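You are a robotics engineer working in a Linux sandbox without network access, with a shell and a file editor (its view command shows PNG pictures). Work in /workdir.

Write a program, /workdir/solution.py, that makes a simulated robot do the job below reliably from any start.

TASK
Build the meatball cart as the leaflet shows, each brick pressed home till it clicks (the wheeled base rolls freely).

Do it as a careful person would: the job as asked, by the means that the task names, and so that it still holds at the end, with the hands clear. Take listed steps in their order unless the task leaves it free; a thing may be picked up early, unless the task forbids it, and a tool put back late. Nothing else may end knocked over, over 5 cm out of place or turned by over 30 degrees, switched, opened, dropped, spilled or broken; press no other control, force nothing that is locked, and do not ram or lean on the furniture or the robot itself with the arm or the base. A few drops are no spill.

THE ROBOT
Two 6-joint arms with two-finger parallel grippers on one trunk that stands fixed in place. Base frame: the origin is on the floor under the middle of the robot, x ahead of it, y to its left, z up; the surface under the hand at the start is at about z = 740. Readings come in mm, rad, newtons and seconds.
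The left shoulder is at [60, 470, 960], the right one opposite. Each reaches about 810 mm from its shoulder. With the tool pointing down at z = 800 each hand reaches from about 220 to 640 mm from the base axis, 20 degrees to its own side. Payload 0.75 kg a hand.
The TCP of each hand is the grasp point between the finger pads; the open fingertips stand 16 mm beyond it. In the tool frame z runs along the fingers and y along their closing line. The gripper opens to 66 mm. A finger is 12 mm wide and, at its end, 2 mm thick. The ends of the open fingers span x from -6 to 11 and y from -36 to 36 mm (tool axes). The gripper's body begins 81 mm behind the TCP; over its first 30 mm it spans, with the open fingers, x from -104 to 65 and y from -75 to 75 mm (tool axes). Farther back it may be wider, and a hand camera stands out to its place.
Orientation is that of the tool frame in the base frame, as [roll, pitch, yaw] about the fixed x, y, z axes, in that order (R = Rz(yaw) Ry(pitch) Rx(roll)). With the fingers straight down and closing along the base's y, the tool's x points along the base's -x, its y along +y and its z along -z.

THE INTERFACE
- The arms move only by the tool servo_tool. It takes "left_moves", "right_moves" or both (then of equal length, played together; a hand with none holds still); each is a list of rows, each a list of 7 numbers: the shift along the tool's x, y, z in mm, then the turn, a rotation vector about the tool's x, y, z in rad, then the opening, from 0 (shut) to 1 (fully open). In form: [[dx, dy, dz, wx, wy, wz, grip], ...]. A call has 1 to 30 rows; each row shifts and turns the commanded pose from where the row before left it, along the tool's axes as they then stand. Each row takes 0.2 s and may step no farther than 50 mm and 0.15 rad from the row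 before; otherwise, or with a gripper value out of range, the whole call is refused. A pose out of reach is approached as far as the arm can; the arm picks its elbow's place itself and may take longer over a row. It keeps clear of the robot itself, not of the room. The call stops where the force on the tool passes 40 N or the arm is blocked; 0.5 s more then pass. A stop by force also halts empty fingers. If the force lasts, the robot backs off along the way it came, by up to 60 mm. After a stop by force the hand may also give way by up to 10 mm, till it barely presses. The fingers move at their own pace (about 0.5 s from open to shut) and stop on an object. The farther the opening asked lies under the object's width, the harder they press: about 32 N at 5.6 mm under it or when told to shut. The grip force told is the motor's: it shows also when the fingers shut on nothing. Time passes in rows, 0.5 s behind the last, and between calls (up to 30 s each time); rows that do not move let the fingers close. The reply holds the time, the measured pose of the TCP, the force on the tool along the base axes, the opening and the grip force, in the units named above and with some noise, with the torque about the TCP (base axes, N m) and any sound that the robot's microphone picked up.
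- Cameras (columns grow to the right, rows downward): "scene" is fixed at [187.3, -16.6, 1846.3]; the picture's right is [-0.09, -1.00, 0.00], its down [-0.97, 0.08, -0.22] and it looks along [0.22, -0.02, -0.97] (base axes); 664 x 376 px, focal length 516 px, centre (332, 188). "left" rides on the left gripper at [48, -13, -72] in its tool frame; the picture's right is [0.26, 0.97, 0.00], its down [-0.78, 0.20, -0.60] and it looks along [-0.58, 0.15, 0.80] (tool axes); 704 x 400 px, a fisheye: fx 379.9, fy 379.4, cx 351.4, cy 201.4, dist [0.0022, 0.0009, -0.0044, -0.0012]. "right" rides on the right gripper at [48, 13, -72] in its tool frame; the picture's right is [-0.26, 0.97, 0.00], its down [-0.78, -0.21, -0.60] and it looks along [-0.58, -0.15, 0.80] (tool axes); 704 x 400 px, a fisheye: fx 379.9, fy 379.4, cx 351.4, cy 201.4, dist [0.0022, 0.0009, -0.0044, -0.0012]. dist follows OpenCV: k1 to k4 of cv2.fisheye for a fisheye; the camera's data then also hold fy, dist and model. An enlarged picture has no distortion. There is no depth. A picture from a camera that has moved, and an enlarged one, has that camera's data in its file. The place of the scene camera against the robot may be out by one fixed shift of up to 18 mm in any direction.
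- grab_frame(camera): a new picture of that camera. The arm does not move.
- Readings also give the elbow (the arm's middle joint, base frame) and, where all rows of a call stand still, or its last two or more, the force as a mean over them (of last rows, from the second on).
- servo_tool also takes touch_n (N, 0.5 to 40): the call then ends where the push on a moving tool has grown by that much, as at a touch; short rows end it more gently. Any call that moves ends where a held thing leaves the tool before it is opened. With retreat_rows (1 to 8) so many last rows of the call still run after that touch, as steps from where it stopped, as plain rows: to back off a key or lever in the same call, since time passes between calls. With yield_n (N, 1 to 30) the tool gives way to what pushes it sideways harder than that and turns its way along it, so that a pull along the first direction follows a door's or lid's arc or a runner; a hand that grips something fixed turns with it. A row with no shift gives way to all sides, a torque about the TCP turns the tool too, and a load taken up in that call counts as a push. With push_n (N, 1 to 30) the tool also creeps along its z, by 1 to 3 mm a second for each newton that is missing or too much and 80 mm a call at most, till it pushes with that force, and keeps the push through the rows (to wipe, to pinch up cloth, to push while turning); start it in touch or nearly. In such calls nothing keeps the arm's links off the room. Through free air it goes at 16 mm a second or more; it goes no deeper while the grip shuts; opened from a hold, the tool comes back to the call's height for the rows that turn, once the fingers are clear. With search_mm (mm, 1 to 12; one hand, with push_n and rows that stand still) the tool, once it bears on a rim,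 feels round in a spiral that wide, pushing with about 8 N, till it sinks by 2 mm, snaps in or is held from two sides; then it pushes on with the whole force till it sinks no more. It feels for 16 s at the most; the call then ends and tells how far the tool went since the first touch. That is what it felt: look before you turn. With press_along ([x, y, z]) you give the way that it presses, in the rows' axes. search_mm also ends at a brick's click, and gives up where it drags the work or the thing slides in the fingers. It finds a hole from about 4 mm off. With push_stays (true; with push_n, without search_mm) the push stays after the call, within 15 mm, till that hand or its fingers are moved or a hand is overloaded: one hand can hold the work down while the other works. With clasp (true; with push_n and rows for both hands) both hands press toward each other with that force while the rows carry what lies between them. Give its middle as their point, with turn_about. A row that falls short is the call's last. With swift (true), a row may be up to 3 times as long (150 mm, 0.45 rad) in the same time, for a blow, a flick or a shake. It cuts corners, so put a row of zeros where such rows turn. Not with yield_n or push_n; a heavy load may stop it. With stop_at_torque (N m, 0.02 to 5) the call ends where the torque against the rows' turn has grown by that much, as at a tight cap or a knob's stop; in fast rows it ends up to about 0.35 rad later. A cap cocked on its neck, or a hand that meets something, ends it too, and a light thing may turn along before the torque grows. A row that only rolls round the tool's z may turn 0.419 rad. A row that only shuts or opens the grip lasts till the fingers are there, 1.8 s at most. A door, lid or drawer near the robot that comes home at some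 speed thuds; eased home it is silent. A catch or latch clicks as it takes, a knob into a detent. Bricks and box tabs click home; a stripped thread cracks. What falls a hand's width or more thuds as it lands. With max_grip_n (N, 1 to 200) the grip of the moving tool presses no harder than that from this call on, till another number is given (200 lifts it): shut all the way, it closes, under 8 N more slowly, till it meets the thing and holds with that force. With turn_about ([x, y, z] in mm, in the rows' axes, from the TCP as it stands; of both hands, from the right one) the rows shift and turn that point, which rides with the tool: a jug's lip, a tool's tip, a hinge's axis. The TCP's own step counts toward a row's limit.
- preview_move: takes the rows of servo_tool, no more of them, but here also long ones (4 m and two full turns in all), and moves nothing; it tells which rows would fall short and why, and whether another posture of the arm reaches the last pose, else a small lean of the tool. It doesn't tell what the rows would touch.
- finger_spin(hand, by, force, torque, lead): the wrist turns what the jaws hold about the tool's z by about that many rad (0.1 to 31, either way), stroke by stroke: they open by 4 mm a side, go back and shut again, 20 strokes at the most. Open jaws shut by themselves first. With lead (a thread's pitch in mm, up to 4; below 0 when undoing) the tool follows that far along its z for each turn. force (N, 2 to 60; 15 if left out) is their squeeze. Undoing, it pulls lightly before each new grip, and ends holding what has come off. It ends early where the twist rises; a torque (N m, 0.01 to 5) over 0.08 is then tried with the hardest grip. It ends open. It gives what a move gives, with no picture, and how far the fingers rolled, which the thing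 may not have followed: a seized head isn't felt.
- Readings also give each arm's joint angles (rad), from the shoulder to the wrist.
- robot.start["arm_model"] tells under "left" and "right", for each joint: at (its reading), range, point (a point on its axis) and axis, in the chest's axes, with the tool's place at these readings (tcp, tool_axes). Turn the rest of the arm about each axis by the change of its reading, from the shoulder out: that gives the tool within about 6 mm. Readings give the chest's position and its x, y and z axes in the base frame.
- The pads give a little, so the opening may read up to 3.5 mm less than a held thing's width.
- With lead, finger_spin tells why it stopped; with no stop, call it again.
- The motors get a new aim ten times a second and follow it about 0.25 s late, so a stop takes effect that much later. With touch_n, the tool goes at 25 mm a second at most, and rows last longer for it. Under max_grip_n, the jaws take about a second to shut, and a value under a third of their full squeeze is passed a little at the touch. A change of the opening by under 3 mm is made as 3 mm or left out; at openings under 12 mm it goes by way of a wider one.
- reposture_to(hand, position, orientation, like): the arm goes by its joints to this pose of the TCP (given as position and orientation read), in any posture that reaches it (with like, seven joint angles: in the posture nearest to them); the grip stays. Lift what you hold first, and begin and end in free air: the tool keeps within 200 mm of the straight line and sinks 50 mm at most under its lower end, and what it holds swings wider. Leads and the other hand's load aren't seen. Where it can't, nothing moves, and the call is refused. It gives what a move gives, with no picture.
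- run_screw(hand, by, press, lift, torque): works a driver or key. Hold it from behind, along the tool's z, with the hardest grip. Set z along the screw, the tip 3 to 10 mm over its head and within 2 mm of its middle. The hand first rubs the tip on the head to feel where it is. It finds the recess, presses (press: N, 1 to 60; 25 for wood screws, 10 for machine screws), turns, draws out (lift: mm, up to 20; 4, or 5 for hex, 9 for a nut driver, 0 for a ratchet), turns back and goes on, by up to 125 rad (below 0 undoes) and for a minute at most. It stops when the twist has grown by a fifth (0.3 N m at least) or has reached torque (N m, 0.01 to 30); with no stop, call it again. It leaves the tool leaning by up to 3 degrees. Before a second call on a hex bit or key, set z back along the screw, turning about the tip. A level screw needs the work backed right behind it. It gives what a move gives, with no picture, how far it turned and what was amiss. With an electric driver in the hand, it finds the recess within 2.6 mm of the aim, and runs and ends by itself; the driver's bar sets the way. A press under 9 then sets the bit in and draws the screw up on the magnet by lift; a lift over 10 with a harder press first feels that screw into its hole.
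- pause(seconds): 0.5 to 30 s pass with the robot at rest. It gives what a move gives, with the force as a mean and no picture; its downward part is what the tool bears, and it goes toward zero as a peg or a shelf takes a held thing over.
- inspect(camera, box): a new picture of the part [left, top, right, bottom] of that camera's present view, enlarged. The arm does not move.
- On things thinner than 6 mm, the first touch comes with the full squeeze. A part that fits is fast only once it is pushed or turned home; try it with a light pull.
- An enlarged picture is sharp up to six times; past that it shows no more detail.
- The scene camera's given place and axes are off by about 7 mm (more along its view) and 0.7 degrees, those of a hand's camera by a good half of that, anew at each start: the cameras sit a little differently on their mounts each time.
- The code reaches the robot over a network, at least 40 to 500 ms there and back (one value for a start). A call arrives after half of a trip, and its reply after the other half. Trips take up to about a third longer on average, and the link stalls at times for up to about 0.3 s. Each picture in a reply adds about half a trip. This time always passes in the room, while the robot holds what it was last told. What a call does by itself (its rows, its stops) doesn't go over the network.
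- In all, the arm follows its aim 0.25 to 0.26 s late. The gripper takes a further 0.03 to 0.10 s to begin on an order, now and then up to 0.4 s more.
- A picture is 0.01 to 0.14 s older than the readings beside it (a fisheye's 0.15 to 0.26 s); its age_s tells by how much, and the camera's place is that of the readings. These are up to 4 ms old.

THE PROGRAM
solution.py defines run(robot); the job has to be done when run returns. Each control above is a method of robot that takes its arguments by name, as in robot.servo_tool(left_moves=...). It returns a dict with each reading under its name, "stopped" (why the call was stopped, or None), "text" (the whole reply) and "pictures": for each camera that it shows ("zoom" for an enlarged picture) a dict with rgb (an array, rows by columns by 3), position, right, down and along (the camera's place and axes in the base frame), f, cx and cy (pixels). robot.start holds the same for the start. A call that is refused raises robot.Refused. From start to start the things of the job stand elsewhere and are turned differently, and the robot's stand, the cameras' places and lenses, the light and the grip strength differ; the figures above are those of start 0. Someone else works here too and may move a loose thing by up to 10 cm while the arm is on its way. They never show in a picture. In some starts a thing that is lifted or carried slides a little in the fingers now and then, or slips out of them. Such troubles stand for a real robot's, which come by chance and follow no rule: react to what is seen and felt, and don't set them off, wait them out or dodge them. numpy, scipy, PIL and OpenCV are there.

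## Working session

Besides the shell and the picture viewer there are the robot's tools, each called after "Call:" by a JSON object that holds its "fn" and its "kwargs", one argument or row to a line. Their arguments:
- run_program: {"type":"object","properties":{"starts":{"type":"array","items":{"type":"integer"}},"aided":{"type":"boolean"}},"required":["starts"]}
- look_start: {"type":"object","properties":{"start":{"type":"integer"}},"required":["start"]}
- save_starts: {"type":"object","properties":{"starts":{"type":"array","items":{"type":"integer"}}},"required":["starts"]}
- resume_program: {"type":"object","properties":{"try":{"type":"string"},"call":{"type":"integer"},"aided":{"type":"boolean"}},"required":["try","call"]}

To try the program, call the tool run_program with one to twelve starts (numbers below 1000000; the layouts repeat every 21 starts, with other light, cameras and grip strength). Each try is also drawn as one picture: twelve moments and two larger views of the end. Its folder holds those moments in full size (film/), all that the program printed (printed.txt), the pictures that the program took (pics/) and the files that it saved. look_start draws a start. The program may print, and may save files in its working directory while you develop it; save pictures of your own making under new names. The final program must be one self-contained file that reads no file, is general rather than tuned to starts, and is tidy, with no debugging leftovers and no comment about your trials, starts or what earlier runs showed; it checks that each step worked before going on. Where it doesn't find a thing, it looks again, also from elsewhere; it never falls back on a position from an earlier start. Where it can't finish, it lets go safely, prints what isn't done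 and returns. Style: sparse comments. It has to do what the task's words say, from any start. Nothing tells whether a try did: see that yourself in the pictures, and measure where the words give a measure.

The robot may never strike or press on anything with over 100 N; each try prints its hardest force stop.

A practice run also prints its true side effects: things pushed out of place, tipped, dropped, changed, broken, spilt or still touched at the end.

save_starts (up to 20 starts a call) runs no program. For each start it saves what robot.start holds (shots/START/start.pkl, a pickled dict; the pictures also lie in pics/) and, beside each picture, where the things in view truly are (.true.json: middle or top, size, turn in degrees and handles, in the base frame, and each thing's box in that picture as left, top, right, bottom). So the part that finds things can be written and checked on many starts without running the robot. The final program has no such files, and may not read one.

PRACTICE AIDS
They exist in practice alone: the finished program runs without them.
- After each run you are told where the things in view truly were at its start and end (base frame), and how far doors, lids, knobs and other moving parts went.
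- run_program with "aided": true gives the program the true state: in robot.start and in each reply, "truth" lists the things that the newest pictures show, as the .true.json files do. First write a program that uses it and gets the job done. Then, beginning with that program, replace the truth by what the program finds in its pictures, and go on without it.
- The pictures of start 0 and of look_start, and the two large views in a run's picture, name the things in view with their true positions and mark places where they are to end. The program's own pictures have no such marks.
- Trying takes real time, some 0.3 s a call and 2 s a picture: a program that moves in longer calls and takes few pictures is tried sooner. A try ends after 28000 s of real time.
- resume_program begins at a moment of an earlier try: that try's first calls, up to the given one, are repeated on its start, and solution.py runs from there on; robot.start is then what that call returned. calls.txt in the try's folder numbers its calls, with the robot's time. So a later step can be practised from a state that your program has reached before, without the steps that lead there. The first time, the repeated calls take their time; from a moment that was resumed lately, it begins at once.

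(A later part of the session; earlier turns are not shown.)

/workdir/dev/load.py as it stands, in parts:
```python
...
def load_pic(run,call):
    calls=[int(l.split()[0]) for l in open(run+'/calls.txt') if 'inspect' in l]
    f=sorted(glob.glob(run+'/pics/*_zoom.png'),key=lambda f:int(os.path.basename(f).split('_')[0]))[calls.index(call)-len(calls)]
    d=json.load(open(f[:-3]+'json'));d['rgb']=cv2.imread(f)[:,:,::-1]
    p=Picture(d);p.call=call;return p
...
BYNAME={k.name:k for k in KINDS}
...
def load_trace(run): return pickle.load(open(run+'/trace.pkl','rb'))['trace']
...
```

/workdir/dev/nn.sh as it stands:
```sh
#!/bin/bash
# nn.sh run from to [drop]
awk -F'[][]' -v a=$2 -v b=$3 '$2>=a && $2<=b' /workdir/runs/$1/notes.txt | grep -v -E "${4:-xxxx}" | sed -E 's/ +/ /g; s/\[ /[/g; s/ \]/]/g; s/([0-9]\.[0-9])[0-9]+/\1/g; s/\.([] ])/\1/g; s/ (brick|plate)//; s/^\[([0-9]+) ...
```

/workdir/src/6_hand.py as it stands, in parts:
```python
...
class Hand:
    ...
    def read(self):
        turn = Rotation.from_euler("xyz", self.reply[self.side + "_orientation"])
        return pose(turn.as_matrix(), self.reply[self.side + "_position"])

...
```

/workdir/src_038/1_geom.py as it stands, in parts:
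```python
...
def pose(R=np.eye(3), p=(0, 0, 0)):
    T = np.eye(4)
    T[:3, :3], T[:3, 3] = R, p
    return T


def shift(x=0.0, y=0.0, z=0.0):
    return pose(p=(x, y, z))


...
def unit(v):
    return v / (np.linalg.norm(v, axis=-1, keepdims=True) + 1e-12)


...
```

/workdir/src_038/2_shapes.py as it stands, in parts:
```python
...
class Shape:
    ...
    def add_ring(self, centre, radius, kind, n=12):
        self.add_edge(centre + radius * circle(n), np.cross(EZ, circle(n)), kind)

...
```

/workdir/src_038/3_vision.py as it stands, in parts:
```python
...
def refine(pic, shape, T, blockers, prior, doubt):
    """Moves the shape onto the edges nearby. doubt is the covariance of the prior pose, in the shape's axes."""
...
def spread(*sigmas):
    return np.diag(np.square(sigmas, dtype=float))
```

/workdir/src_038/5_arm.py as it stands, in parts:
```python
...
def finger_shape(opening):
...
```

```bash
cd /workdir && grep -n "DONE" runs/041_start34/notes.txt | tail -3; grep "TROUBLE\|tow\|LOST\|FALLEN\|MOVED\|heard\|pick\|put\|left" runs/041_start34/notes.txt | awk -F'[][]' '$2>400' | cut -c1-120 | head -70
```

```text
251:[386] DONE 7 black 2x2 plate loose 0 cpu 67
281:[428] DONE 8 white round brick loose 0 cpu 74
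302:[457] DONE 9 orange 2x2 brick loose 0 cpu 76
[420] heard click
[428] pick orange 2x2 brick left [237. 412.] cost 3 tilt -0.0 off 2 z 9.7 open 45.6  
[451] heard click
[457] pick red 1x1 round brick left [335.  81.] cost 4 tilt -0.0 off 2 z 9.7 open 29.6  
[493] TROUBLE the red 1x1 round brick is not seen in the fingers
[493] put red 1x1 round brick [400. 370.] 0.0
[508] FALLEN
[510] FALLEN 0.73 37 [410. 367. 745.] 1.59
[510] pick red 1x1 round brick left [410. 368.] cost 13 tilt 1.37 off 0 z 9.0 open 29.6  ASTRAY
[516] put red 1x1 round brick [480. 334.] 1.57
[523] pick red 1x1 round brick left [480. 335.] cost 29 tilt -1.08 off 0 z 9.6 open 25.6  ASTRAY
[530] put red 1x1 round brick [480. 349.] 0.15
[537] pick red 1x1 round brick left [479. 353.] cost 4 tilt -0.0 off 2 z 9.7 open 29.6  
[578] TROUBLE the red 1x1 round brick is not seen in the fingers
[578] put red 1x1 round brick [430. 360.] 0.0
[593] FALLEN 0.76 42 [429. 361. 747.] 1.57
[593] pick red 1x1 round brick left [429. 361.] cost 8 tilt -0.9 off 0 z 6.2 open 29.6  ASTRAY
[600] put red 1x1 round brick [430. 360.] 0.0
[611] tow [ 0.  16.  76.4] -40.589184700822614 [0.44 0.79 1.42] [2.7 0.  3.9]
[613]   towed [ 1.88 -0.16 -0.46] [13.1 -0.1 -1.5]
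[616]   left -2.1958729574261326
[616] pick red 1x1 round brick left [430. 364.] cost 4 tilt -0.0 off 2 z 9.7 open 29.6  
[825] TROUBLE the red 1x1 round brick does not find its studs
[825] put red 1x1 round brick [430. 360.] 0.0
[839] tow [ 0.  16.  76.4] -56.86483451368298 [-0.44 -1.03  0.17] [2.4 1.5 5. ]
[841]   towed [ 2.73 -2.22 -0.08] [11.8  0.3 -1.9]
[844]   left 2.1425773470374736
[844] pick red 1x1 round brick left [443. 359.] cost 4 tilt -0.0 off 2 z 9.7 open 29.6  
[984] TROUBLE the red 1x1 round brick has turned in the fingers
[984] put red 1x1 round brick [470. 350.] 0.0
[996] tow [ 0.  16.  76.4] -76.87413959877128 [ 0.57 -0.34 -0.14] [2.4 0.3 5.2]
[998]   towed [ 4.84 -3.13 -0.21] [11.5  0.8  2.4]
[1001]   left -5.996771596037675
[1001] pick red 1x1 round brick left [477. 349.] cost 4 tilt -0.0 off 2 z 9.7 open 29.6  
[1242] TROUBLE the red 1x1 round brick does not find its studs
[1242] put red 1x1 round brick [480. 350.] 0.0
[1258] tow [ 0.  16.  76.4] -124.58363104337326 [-0.09  0.14  0.36] [ 3.  -1.1  5.9]
[1261]   towed [ 0.75  2.46 -0.01] [14.2  2.4  0.1]
[1264]   left 7.339100757563415
[1264] pick red 1x1 round brick left [480. 358.] cost 4 tilt -0.0 off 2 z 9.7 open 29.6  
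[1485] TROUBLE the red 1x1 round brick does not find its studs
[1485] put red 1x1 round brick [480. 350.] 0.0
[1501] tow [ 0.  16.  76.4] -139.77890770547052 [ 0.58 -0.32  1.37] [ 3.8 -0.1  4. ]
```

```bash
cd /workdir && bash dev/nn.sh 041_start34 457 495 "xxx" | head -60;  bash dev/nn.sh 041_start34 620 720 "held|look|along|eased" | head -40; python3 dev/show.py 041_start33 556,558,565 041_start34 468,472,480 o
```

```text
457 look cart (0.7, 560)
457 DONE 9 orange 2x2 loose 0 cpu 76
457 pick red 1x1 round left [335 81] cost 4 tilt -0.0 off 2 z 9.7 open 29.6 
459 look red 1x1 round (0.6, 40)
460 at [-1.2 2.3 -2.3] [0 1 4]
461 at [0.3 1.1 -0.8] [0 -0 5]
462 shut 14.4 33.3
464 held 0.8 37 [-0.4 0.0 -0.0 0.1 -0.1 -0.0] | slid 0.8 
464 look 
464 mount red 1x1 round gate 19.2 [0 -1 0] roll 1.8
466 held 0.6 29 [0.3 -0.7 0.3 -0.0 -0.5 -0.2] | slid 0.7 [-1.5 0.2 4.2 0.4 0.2 -0.0]
466 look cart (0.7, 309)
468 held 0.7 33 [0.6 -0.4 0.2 -0.4 -0.1 -0.0] | slid 0.7 
468 look cart (0.7, 295)
473 held 0.7 31 [0.6 -0.4 0.2 -0.4 -0.1 0.1] | slid 0.7 [-1.3 0.2 3.4 -0.0 -2.6 0.0]
473 look cart (0.7, 267)
473 thread [-2.4 -0.5 15.1 0.1 -0.2 0.1] [-7 0 3]
476 land [5.6 0.4 6.1] 9.3 -> [7.9 0.5 5.8] 17.8 
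477 eased [7.8 0.3 6.0] 7.2 
478 held 0.6 30 [0.6 -0.4 0.2 -0.3 -0.1 0.0] | slid 0.7 [-1.3 0.1 3.6 0.2 -1.9 -0.1]
478 seen [0.3 0.8 6.0 0.3 -1.0 -0.3] 0.7 243
478 seen [0.4 0.1 4.3 0.3 -1.0 -0.3] 0.7 244
481 along 0.1 37744
481 held 0.7 34 [0.5 -0.2 0.1 0.1 -0.2 -0.0] | slid 0.7 
481 look cart (0.7, 265)
483 bump [5.9 -4.2 6.8] [-6 -2.4 13.2]
486 land [7.6 -5.9 7] 12.4 -> [6.2 -4.7 1.5] 16.8 
487 eased [6.2 -4.8 1.7] 7.0 
488 held 0.1 4 [0.2 0.3 -0.0 0.2 -0.0 -0] | slid 0.3 [2.5 0.0 -5.6 0.0 20.5 0.0]
493 along 0.1 37803
493 held 0.1 6 [0.1 0.2 -0.0 0.2 -0.0 0] | slid 0.4 [7.9 -0.2 -0.8 -0.2 -9.5 -0.0]
493 TROUBLE the red 1x1 round is not seen in the fingers
493 put red 1x1 round [400 370] 0.0
495 held 0.1 6 [0.8 0.0 0.1 0.0 -0.1 -0.0] | slid 0.3 [1.5 -0.1 -6.2 -0.2 6 0.0]
495 look 
620 at [6.9 0.0 2.9] [3 -1 5]
621 at [2.5 -0.9 0.6] [2 -1 4]
622 at [-1.7 -1.0 -0.4] [-1 0 3]
623 shut 14.8 33.1
625 mount red 1x1 round gate 19.2 [0 -1 0] roll 2.0
627 SLID [0.7 0.0 -3.0 -0.0 -0.5 0.0]
634 thread [-3.1 -2.9 13.9 -0.0 0.0 0.0] [-10 -1 3]
637 land [6.9 -0.2 7.3] 13.2 -> [9.4 -0.0 7.3] 16.2 
639 seen [-0.9 0.3 7.7 0.4 -1.3 -0.5] 0.7 250
648 thread [-3.6 -1.0 14.5 0.5 -0.1 -0.0] [-8 0 3]
651 land [8.2 -0.1 7.4] 13.2 -> [9.4 0 7.4] 15.6 
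653 seen [0.3 0.4 7.7 0.5 -1.2 -0.2] 0.7 253
661 land [7.3 -0.4 7.2] 13.2 -> [9.8 -0.4 7.3] 15.8 
663 seen [3.3 -0.0 7.7 0.7 -1.3 -0.5] 0.7 256
672 thread [-3.1 -0.9 14.8 0.2 -0.1 0.2] [-7 0 2]
676 land [6.5 0.1 7.4] 13.6 -> [9.0 0.2 7.2] 15.6 
678 seen [-1.4 0.2 7.3 1.2 -1.3 -0.0] 0.7 247
688 land [3.4 0.4 3.2] 6.2 -> [5.0 0.6 3.0] 16.1 
690 seen [-5.0 0.5 2.7 0.6 -0.6 -0.0] 0.3 98
699 land [6.6 0.1 7.3] 11.5 -> [8.9 0.5 7.1] 15.8 
701 seen [-0.7 0.3 7.5 0.5 -1.3 -0.4] 0.7 248
710 land [6.6 -0.4 7.1] 12.0 -> [8.1 -0.2 7.2] 15.6 
712 seen [5.3 -1.1 4.2 0.4 0.2 -0.2] 0.3 129Traceback (most recent call last):
  File "/workdir/dev/show.py", line 8, in <module>
    pic=load_pic(run,c);T=[t for t in TR if t[0]=='track' and t[2]==c]
  File "<string>", line 29, in load_pic
ValueError: 472 is not in list
```

```bash
cd /workdir && cat dev/show.py; grep inspect runs/041_start34/calls.txt | awk '$1>460 && $1<500{printf "%s ",$1}'; grep inspect runs/041_start34/calls.txt | awk '$1>620 && $1<680{printf "%s ",$1}'
```

```text
# show.py run calls [o=overlay] [z=zoom on focus]
import sys
exec(open('/workdir/dev/load.py').read())
ims=[];opt=sys.argv[-1] if not sys.argv[-1][0].isdigit() else '';args=sys.argv[1:-1] if opt else sys.argv[1:]
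for run,calls in zip(args[::2],args[1::2]):
  run=sorted(glob.glob(f'/workdir/runs/{run}*'))[0];TR=load_trace(run)
  for c in map(int,calls.split(',')):
    pic=load_pic(run,c);T=[t for t in TR if t[0]=='track' and t[2]==c]
    items=[(kind_of(t[3]).shape,t[4]) for t in T]+[(kind_of(t[3]).shape,t[4]) for t in TR if t[0]=='held' and t[2]==c]
    sc=2 if 'z' in opt else 1
    im=overlay(pic,items if 'o' in opt else [],sc)
    if 'g' in opt: im=(255*(im/255.)**.6).astype(np.uint8)
    if 'z' in opt:
        f=[(kind_of(t[3]),t[4]) for t in TR if t[0]=='held' and t[2]==c]+[(kind_of(t[3]),t[4]) for t in T if t[9]]
        u,v=(pic.project(apply(f[0][1],[0,0,f[0][0].height/2]))*2).clip(250,1408-250).astype(int) if f else (704,704);im=im[v-250:v+250,u-250:u+250].copy()
    if 's' in opt: im=cv2.resize(im,None,fx=.7,fy=.7,interpolation=cv2.INTER_AREA)
    cv2.putText(im,str(c),(5,25),0,.9,(255,255,0),2);ims.append(im)
sheet(ims,'/tmp/s.png',min(len(ims),4 if ('z' in opt or 's' in opt) else 3))
464 466 468 473 478 481 488 490 493 495 625 627 629 634 639 642 648 653 656 663 666 672 678 
```

```bash
cd /workdir && python3 dev/show.py 041_start34 464,473,478,639,653,678 os && cp /tmp/s.png /tmp/s1.png;  python3 dev/show.py 041_start34 464,478,639,678 041_start33 556,558,565,561 zg
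```

```text
(no output)
```

View /tmp/s1.png

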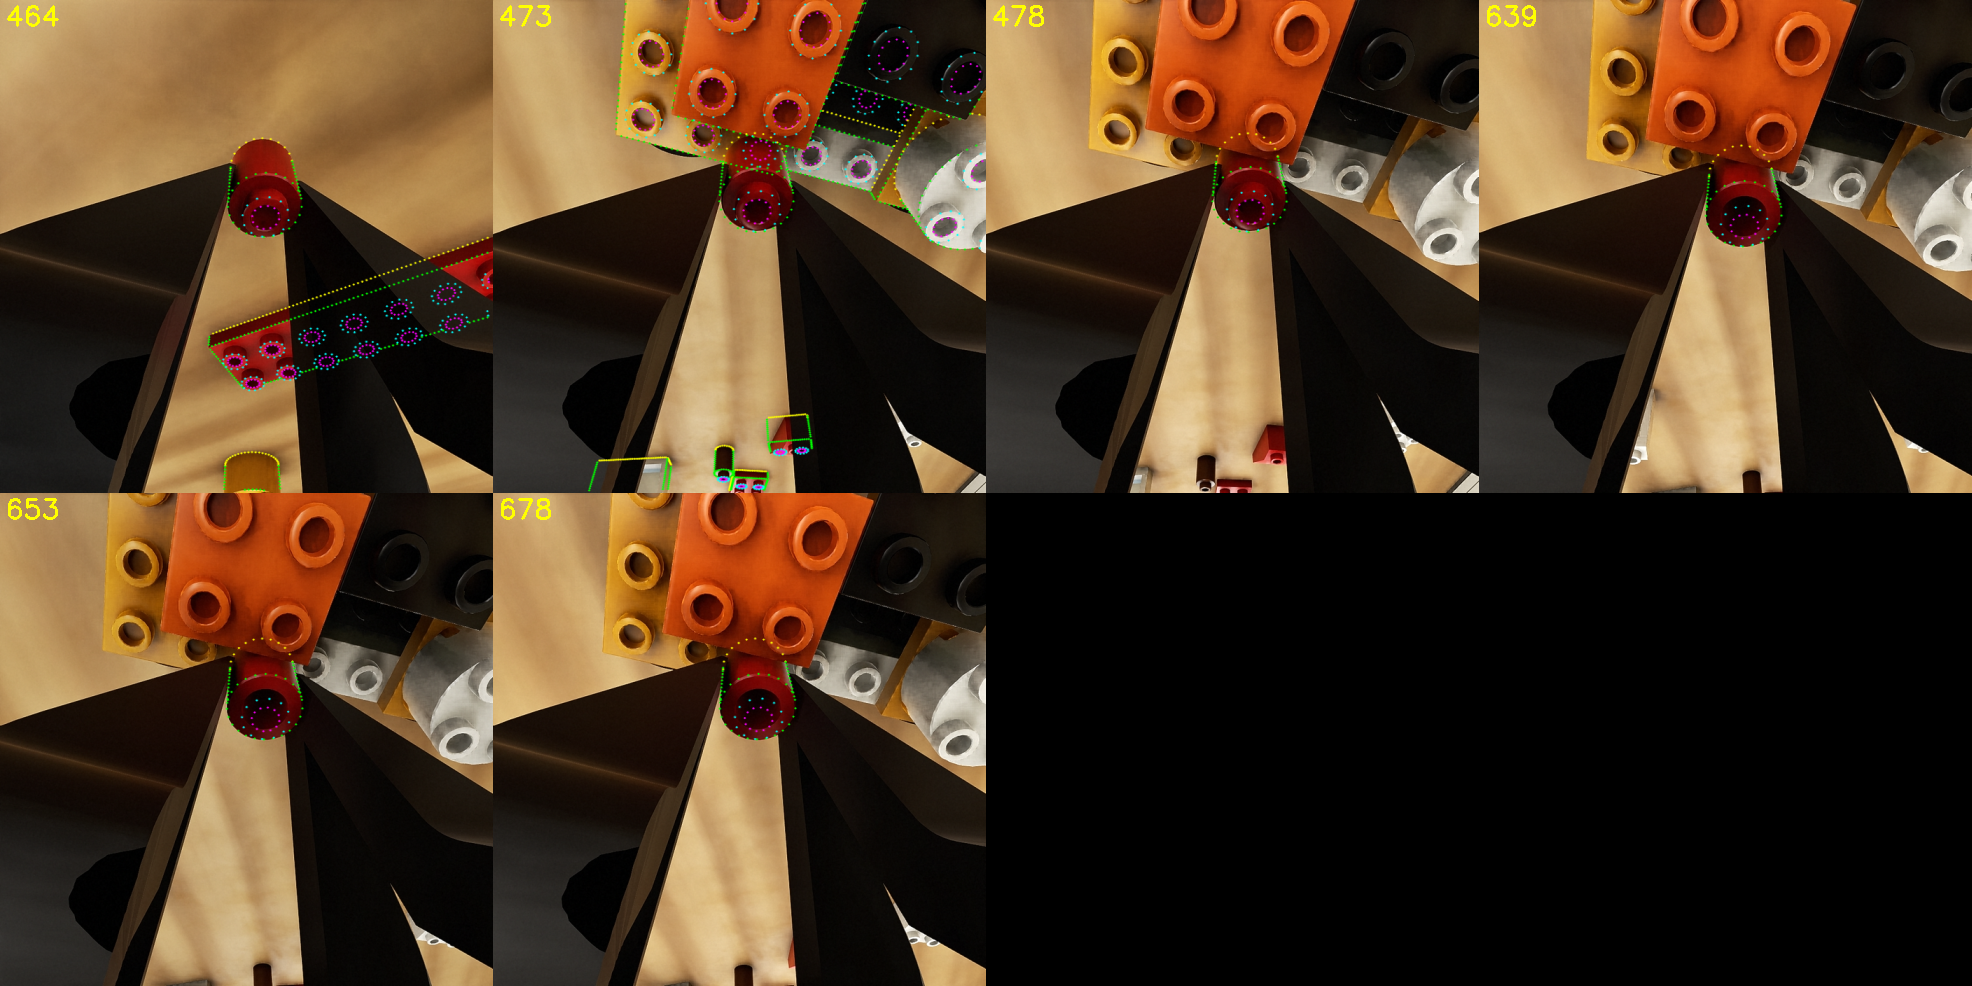

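View /tmp/s.png

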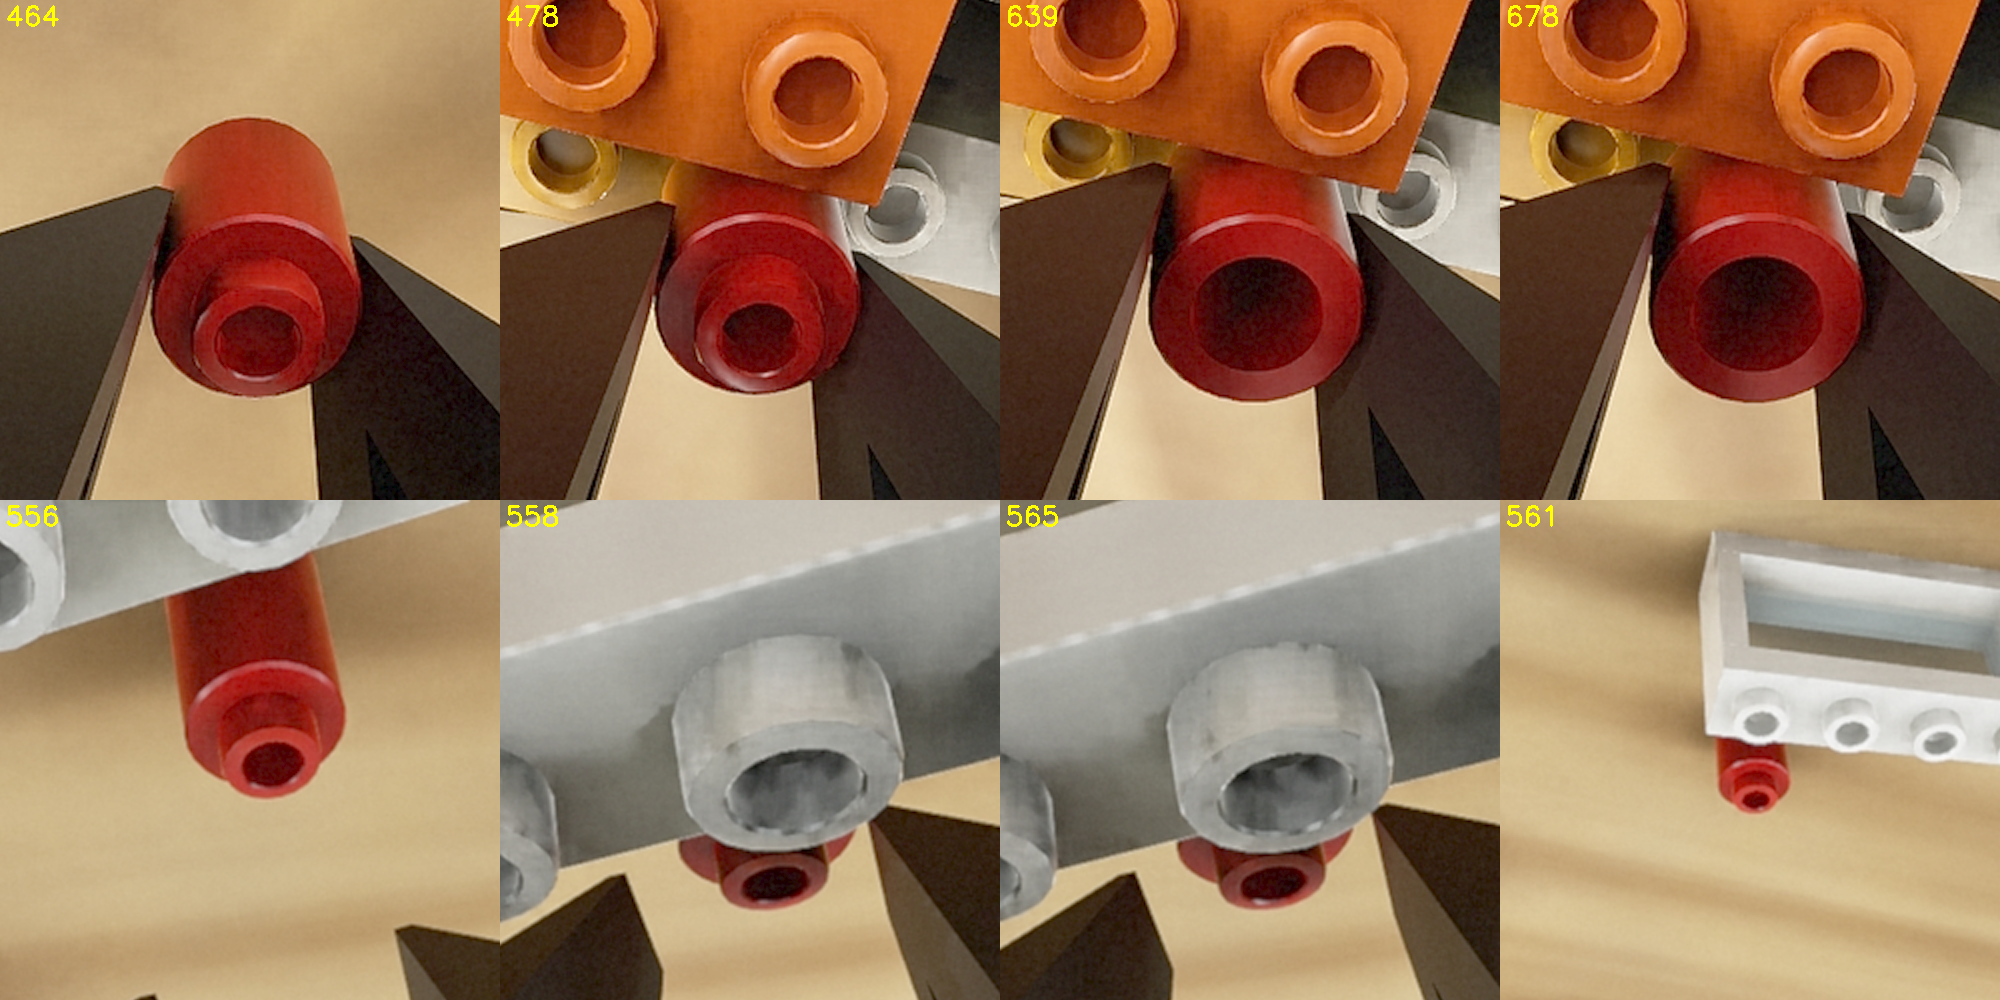

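```bash
cd /workdir && cat dev/rep.py; python3 dev/rep.py 041_start34 473 488 left | cut -c1-170; bash dev/nn.sh 041_start34 493 600 "look|along|eased| at " | head -60; python3 dev/show.py 041_start34 488,495,510,512,516,518,523,530 zgo
```

```text
import sys
exec(open('/workdir/dev/load.py').read())
TR=load_trace(sorted(glob.glob(f'/workdir/runs/{sys.argv[1]}*'))[0]);a,b=int(sys.argv[2]),int(sys.argv[3]);s=sys.argv[4]
for t in TR:
    if t[0]=='reply' and a<=t[1]<=b:
        r=t[3];print(t[1],round(r['time'],1),r[s+'_position'],r[s+'_contact_force'],r[s+'_opening'],r[s+'_grip_force'],r['stopped'] or '',r.get('heard') or '',*( [r[s+'_joint angles']] if len(sys.argv)>5 else []))
474 916.8 [439.0, 474.5, 831.2] [-10.4, 0.2, 2.8] 14.4 33.0  
475 918.4 [445.0, 472.8, 829.2] [-8.5, -0.3, 9.3] 14.4 33.5  
476 919.5 [447.0, 472.1, 829.0] [-1.5, -1.2, 17.8] 14.4 33.5  
477 920.7 [446.9, 472.0, 829.2] [-3.2, -0.1, 7.2] 14.4 33.1  
479 922.5 [447.2, 471.8, 829.5] [-1.5, 0.8, 0.1] 14.4 33.4  
480 924.2 [445.5, 472.9, 836.0] [-0.2, -0.5, -7.1] 14.4 32.6  
482 927.5 [448.8, 472.7, 844.1] [-9.0, 0.0, 6.2] 14.4 32.4  
483 930.2 [451.0, 468.3, 840.1] [-6.0, -2.4, 13.2] 14.4 33.1  
484 931.8 [451.9, 464.6, 832.1] [-6.8, -4.1, 12.4] 14.4 32.7  
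485 932.9 [451.0, 466.0, 826.8] [-1.4, -3.2, 7.1] 14.4 32.8  
486 934.1 [451.2, 466.1, 826.6] [-2.1, -3.2, 16.8] 14.4 32.9  
487 935.3 [451.1, 466.1, 826.8] [-5.2, -3.1, 7.0] 14.4 33.2  
493 held 0.1 6 [0.1 0.2 -0.0 0.2 -0.0 0] | slid 0.4 [7.9 -0.2 -0.8 -0.2 -9.5 -0.0]
493 TROUBLE the red 1x1 round is not seen in the fingers
493 put red 1x1 round [400 370] 0.0
495 held 0.1 6 [0.8 0.0 0.1 0.0 -0.1 -0.0] | slid 0.3 [1.5 -0.1 -6.2 -0.2 6 0.0]
496 down [-1.1 -0.3 1.3 -0.0 0.3 -0.4] [3.2 0.1 4.9]
500 weak 0.2 1.0 16
502 weak 0.3 1.0 18
504 weak 0.3 1.0 18
504 found: red sloped [459 214] -> [465 210] 0.7 504
506 weak 0.2 1.0 15
508 FALLEN
510 FALLEN 0.7 37 [410 367 745] 1.5
510 pick red 1x1 round left [410 368] cost 13 tilt 1.3 off 0 z 9.0 open 29.6 ASTRAY
514 shut 14.8 32.8
516 held 0.6 26 [-0.6 -0.0 -0.1 0 0.4 0.0] | slid 0.6 
516 put red 1x1 round [480 334] 1.5
518 held 0.6 26 [-0.6 0 -0.1 0 0.4 -0.0] | slid 0.6 
519 down [-0.2 -0.0 -0.2 -0 0.2 0.1] [0.7 -0.6 8.2]
523 pick red 1x1 round left [480 335] cost 29 tilt -1.0 off 0 z 9.6 open 25.6 ASTRAY
526 weak 0.9 1 26
528 shut 14.8 32.9
530 held 0.9 13 [0.0 0.1 -0.0 -0.0 -0.0 0.2] | slid 0.0 
530 put red 1x1 round [480 349] 0.1
532 held 0.9 13 [0.1 0.3 0.0 0.0 0.0 -0.8] | slid 0.0 
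533 down [0.8 -0.3 -3.1 -0.3 0.3 0.0] [-13.7 7.8 16.4]
537 pick red 1x1 round left [479 353] cost 4 tilt -0.0 off 2 z 9.7 open 29.6 
543 shut 14.8 32.9
545 held 0.5 28 [-0.3 0.9 -0.3 0.2 0.5 0.0] | slid 0.6 [0.9 0.2 -2.9 0.1 1.6 -0.0]
545 mount red 1x1 round gate 19.2 [0 -1 0] roll 1.9
547 held 0.5 28 [-0.4 0.6 -0.2 0.3 0.3 0.0] | slid 0.7 [0.7 0.1 -3.2 0.0 -2.0 0]
547 SLID [0.7 0.1 -3.2 0.0 -2.0 0]
549 held 0.7 35 [0.0 0.0 0.0 -0.0 0.0 -0.0] | slid 0.7 
554 held 0.7 37 [0.0 0.0 -0.0 -0.0 0.0 -0.0] | slid 0.7 
554 thread [-2.8 -2.7 13.7 -0.1 0.0 -0.0] [-10 -0 1]
558 land [7.3 -0.7 7.0] 12.9 -> [8.7 -0.7 6.8] 15.2 
560 held 0.7 37 [0.0 -0.0 -0.0 -0.0 -0.0 -0.0] | slid 0.7 
560 seen [-1.9 -0.7 6.9 0.2 -1.1 -0.3] 0.7 249
563 held 0.7 37 [0.0 0.0 -0.0 -0.1 0.0 -0.0] | slid 0.7 
571 land [4.4 -1.0 3.6] 11.9 -> [6.9 -1.7 2.9] 18.2 
573 held 0.2 9 [0.1 -0.2 0.0 -0.2 -0.0 -0.1] | slid 0.4 [4.3 0.0 -0.3 -0.2 23.3 -0.0]
578 held 0.2 10 [0.5 -0.0 0.0 -0.0 -0.1 -0.0] | slid 0.4 [4.8 -0.0 -0.5 -0.3 24.4 -0.0]
578 TROUBLE the red 1x1 round is not seen in the fingers
578 put red 1x1 round [430 360] 0.0
580 held 0.2 11 [0.2 -0.2 0.1 -0.1 -0.1 -0.0] | slid 0.4 [5.4 0.0 -1.1 -0.3 25.6 -0.1]
581 down [0.6 -0.0 1.4 -0.0 -0.2 -0.3] [0.1 0.2 10.7]
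585 weak 0.2 1.0 14
587 weak 0.3 1.0 20
589 weak 0.2 1.0 15
591 weak 0.2 1.0 17
591 found: red sloped [464 211] -> [473 217] 0.4 591
593 FALLEN 0.7 42 [429 361 747] 1.5
593 pick red 1x1 round left [429 361] cost 8 tilt -0.9 off 0 z 6.2 open 29.6 ASTRAY
598 shut 14.8 33.0
600 held 0.4 13 [1.5 -0.0 0.3 0.0 -0.0 -0.3] | slid 0.7 [1.0 0.2 2.7 0.0 4.9 -0.4]
600 SLID [1.0 0.2 2.7 0.0 4.9 -0.4]
600 put red 1x1 round [430 360] 0.0
```

```bash
cd /workdir && cat > dev/t53.py <<'EOF'
# upright against upside-down 1x1 in the fingers
exec(open('/workdir/dev/load.py').read())
import sys
for k in (CHILLI,SOY): k.shape.add_ring((0,0,0),4.8,HOLE,16)
FLIP=pose(rot(EX*np.pi),EZ*BRICK)
for run in sys.argv[1:]:
  for d in sorted(glob.glob(f'/workdir/runs/{run}*')):
    TR=load_trace(d);R={t[1]:t[3] for t in TR if t[0]=='reply'};F={s[0]:s[4] for t in TR if t[0]=='shots' for s in t[2]}
    if not F: continue
    side={int(l.split()[0]):'right' if 'right' in l else 'left' for l in open(d+'/calls.txt') if 'inspect' in l}
    out={CHILLI.name:[],SOY.name:[]}
    for t in [t for t in TR if t[0]=='held' and t[3] in out and t[5]>0.45][:60:2]:
        pic=load_pic(d,t[2]);k=BYNAME[t[3]];bl=[(finger_shape(14.5),F[side[t[2]]])];T=t[4]
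        ray=unit(T[:3,3]);res=[]
        for A in (T,T@FLIP):
            res.append(max((refine(pic,k.shape,shift(*ray*s)@A,bl,shift(*ray*s)@A,spread(1,1,1,.02,.02,.02)) for s in (-3,0,3)),key=lambda f:f.support).support)
        out[t[3]].append(res[1]-res[0])
    print(d[-11:],*[(k[:3],len(v),np.percentile(v,(0,50,100))) for k,v in out.items() if v])
    if d.endswith('34'): print(np.array(out[CHILLI.name]))
EOF
python3 dev/t53.py 041 038
```

```text
041_start33
041_start34 ('red', 30, array([-0.34, -0.17,  0.15]))
[-0.13 -0.18 -0.34 -0.08 -0.03  0.03 -0.05 -0.23  0.15  0.04 -0.03 -0.25 -0.05 -0.11 -0.1  -0.27 -0.19 -0.24 -0.17 -0.2  -0.16 -0.2  -0.17 -0.21 -0.21 -0.12 -0.23 -0.28 -0.23 -0.05]
041_start35 ('red', 5, array([-0.33, -0.24, -0.2 ])) ('bro', 2, array([-0.14, -0.09, -0.04]))
041_start36 ('red', 4, array([-0.35, -0.26, -0.16])) ('bro', 2, array([-0.18, -0.17, -0.16]))
041_start37 ('red', 3, array([-0.22, -0.17, -0.13])) ('bro', 5, array([-0.39, -0.19, -0.11]))
041_start38 ('red', 2, array([-0.26, -0.22, -0.17])) ('bro', 3, array([-0.36, -0.24, -0.1 ]))
041_start39 ('red', 8, array([-0.38, -0.28, -0.07])) ('bro', 2, array([-0.15, -0.11, -0.08]))
041_start40 ('red', 4, array([-0.38, -0.32, -0.13])) ('bro', 5, array([-0.48, -0.16, -0.13]))
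041_start42 ('red', 3, array([-0.21, -0.18, -0.17])) ('bro', 5, array([-0.17, -0.11, -0.04]))
041_start43 ('red', 2, array([-0.18, -0.17, -0.16])) ('bro', 3, array([-0.37, -0.27, -0.12]))
038_start22 ('red', 6, array([-0.37, -0.24,  0.05])) ('bro', 7, array([-0.33, -0.19, -0.05]))
038_start23 ('red', 3, array([-0.36, -0.08, -0.07])) ('bro', 3, array([-0.23, -0.1 ,  0.04]))
038_start26 ('red', 3, array([-0.38, -0.18, -0.13])) ('bro', 3, array([-0.12, -0.11, -0.06]))
038_start28 ('red', 2, array([-0.1 , -0.09, -0.08])) ('bro', 5, array([-0.35, -0.09, -0.05]))
038_start29 ('red', 5, array([-0.39, -0.37, -0.2 ])) ('bro', 2, array([-0.12, -0.09, -0.06]))
038_start30 ('red', 2, array([-0.2 , -0.19, -0.19])) ('bro', 2, array([-0.15, -0.12, -0.08]))
038_start31 ('red', 2, array([-0.08, -0.01,  0.06])) ('bro', 2, array([-0.11, -0.09, -0.08]))
038_start32
038_start48 ('red', 3, array([-0.25, -0.18, -0.09])) ('bro', 3, array([-0.41, -0.16, -0.14]))
```

```bash
cd /workdir && sed -i 's/k.shape.add_ring((0,0,0),4.8,HOLE,16)/k.shape.add_edge(4.8*circle(16),-np.cross(EZ,circle(16)),HOLE);k.shape=copy.copy(k.shape);k.flip=k.shape.lying(pose(rot(EX*np.pi)))/; s/for A in (T,T@FLIP):/for A,S in ((T,k.shape),(T@FLIP,k.flip)):/; s/refine(pic,k.shape,/refine(pic,S,/' dev/t53.py && python3 dev/t53.py 041 038
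```

```text
041_start33
041_start34 ('red', 30, array([-0.23,  0.07,  0.26]))
[-0.11 -0.16 -0.23  0.26 -0.02  0.26  0.09  0.02 -0.    0.23  0.19  0.01  0.16  0.12  0.15  0.01  0.1   0.07  0.07  0.06  0.1   0.05  0.07  0.07  0.04  0.13  0.07  0.06  0.06  0.18]
041_start35 ('red', 5, array([-0.15, -0.11, -0.05])) ('bro', 2, array([-0.13, -0.11, -0.09]))
041_start36 ('red', 4, array([-0.3 , -0.18, -0.1 ])) ('bro', 2, array([-0.16, -0.11, -0.05]))
041_start37 ('red', 3, array([-0.18, -0.17, -0.11])) ('bro', 5, array([-0.28, -0.19, -0.08]))
041_start38 ('red', 2, array([-0.23, -0.18, -0.13])) ('bro', 3, array([-0.18, -0.09, -0.08]))
041_start39 ('red', 8, array([-0.26, -0.16, -0.13])) ('bro', 2, array([-0.15, -0.12, -0.09]))
041_start40 ('red', 4, array([-0.35, -0.31, -0.13])) ('bro', 5, array([-0.26, -0.15, -0.1 ]))
041_start42 ('red', 3, array([-0.17, -0.09, -0.08])) ('bro', 5, array([-0.13, -0.05,  0.01]))
041_start43 ('red', 2, array([-0.14, -0.12, -0.11])) ('bro', 3, array([-0.13, -0.1 , -0.08]))
038_start22 ('red', 6, array([-0.31, -0.2 , -0.03])) ('bro', 7, array([-0.18, -0.11, -0.08]))
038_start23 ('red', 3, array([-0.12, -0.11, -0.06])) ('bro', 3, array([-0.13, -0.05, -0.05]))
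038_start26 ('red', 3, array([-0.3 , -0.18, -0.16])) ('bro', 3, array([-0.19, -0.08, -0.02]))
038_start28 ('red', 2, array([-0.05, -0.04, -0.03])) ('bro', 5, array([-0.1 , -0.08, -0.05]))
038_start29 ('red', 5, array([-0.3 , -0.24, -0.18])) ('bro', 2, array([-0.14, -0.09, -0.05]))
038_start30 ('red', 2, array([-0.11, -0.08, -0.05])) ('bro', 2, array([-0.16, -0.14, -0.12]))
038_start31 ('red', 2, array([-0.05, -0.01,  0.04])) ('bro', 2, array([-0.11, -0.08, -0.06]))
038_start32
038_start48 ('red', 3, array([-0.17, -0.14, -0.1 ])) ('bro', 3, array([-0.19, -0.13, -0.09]))
```

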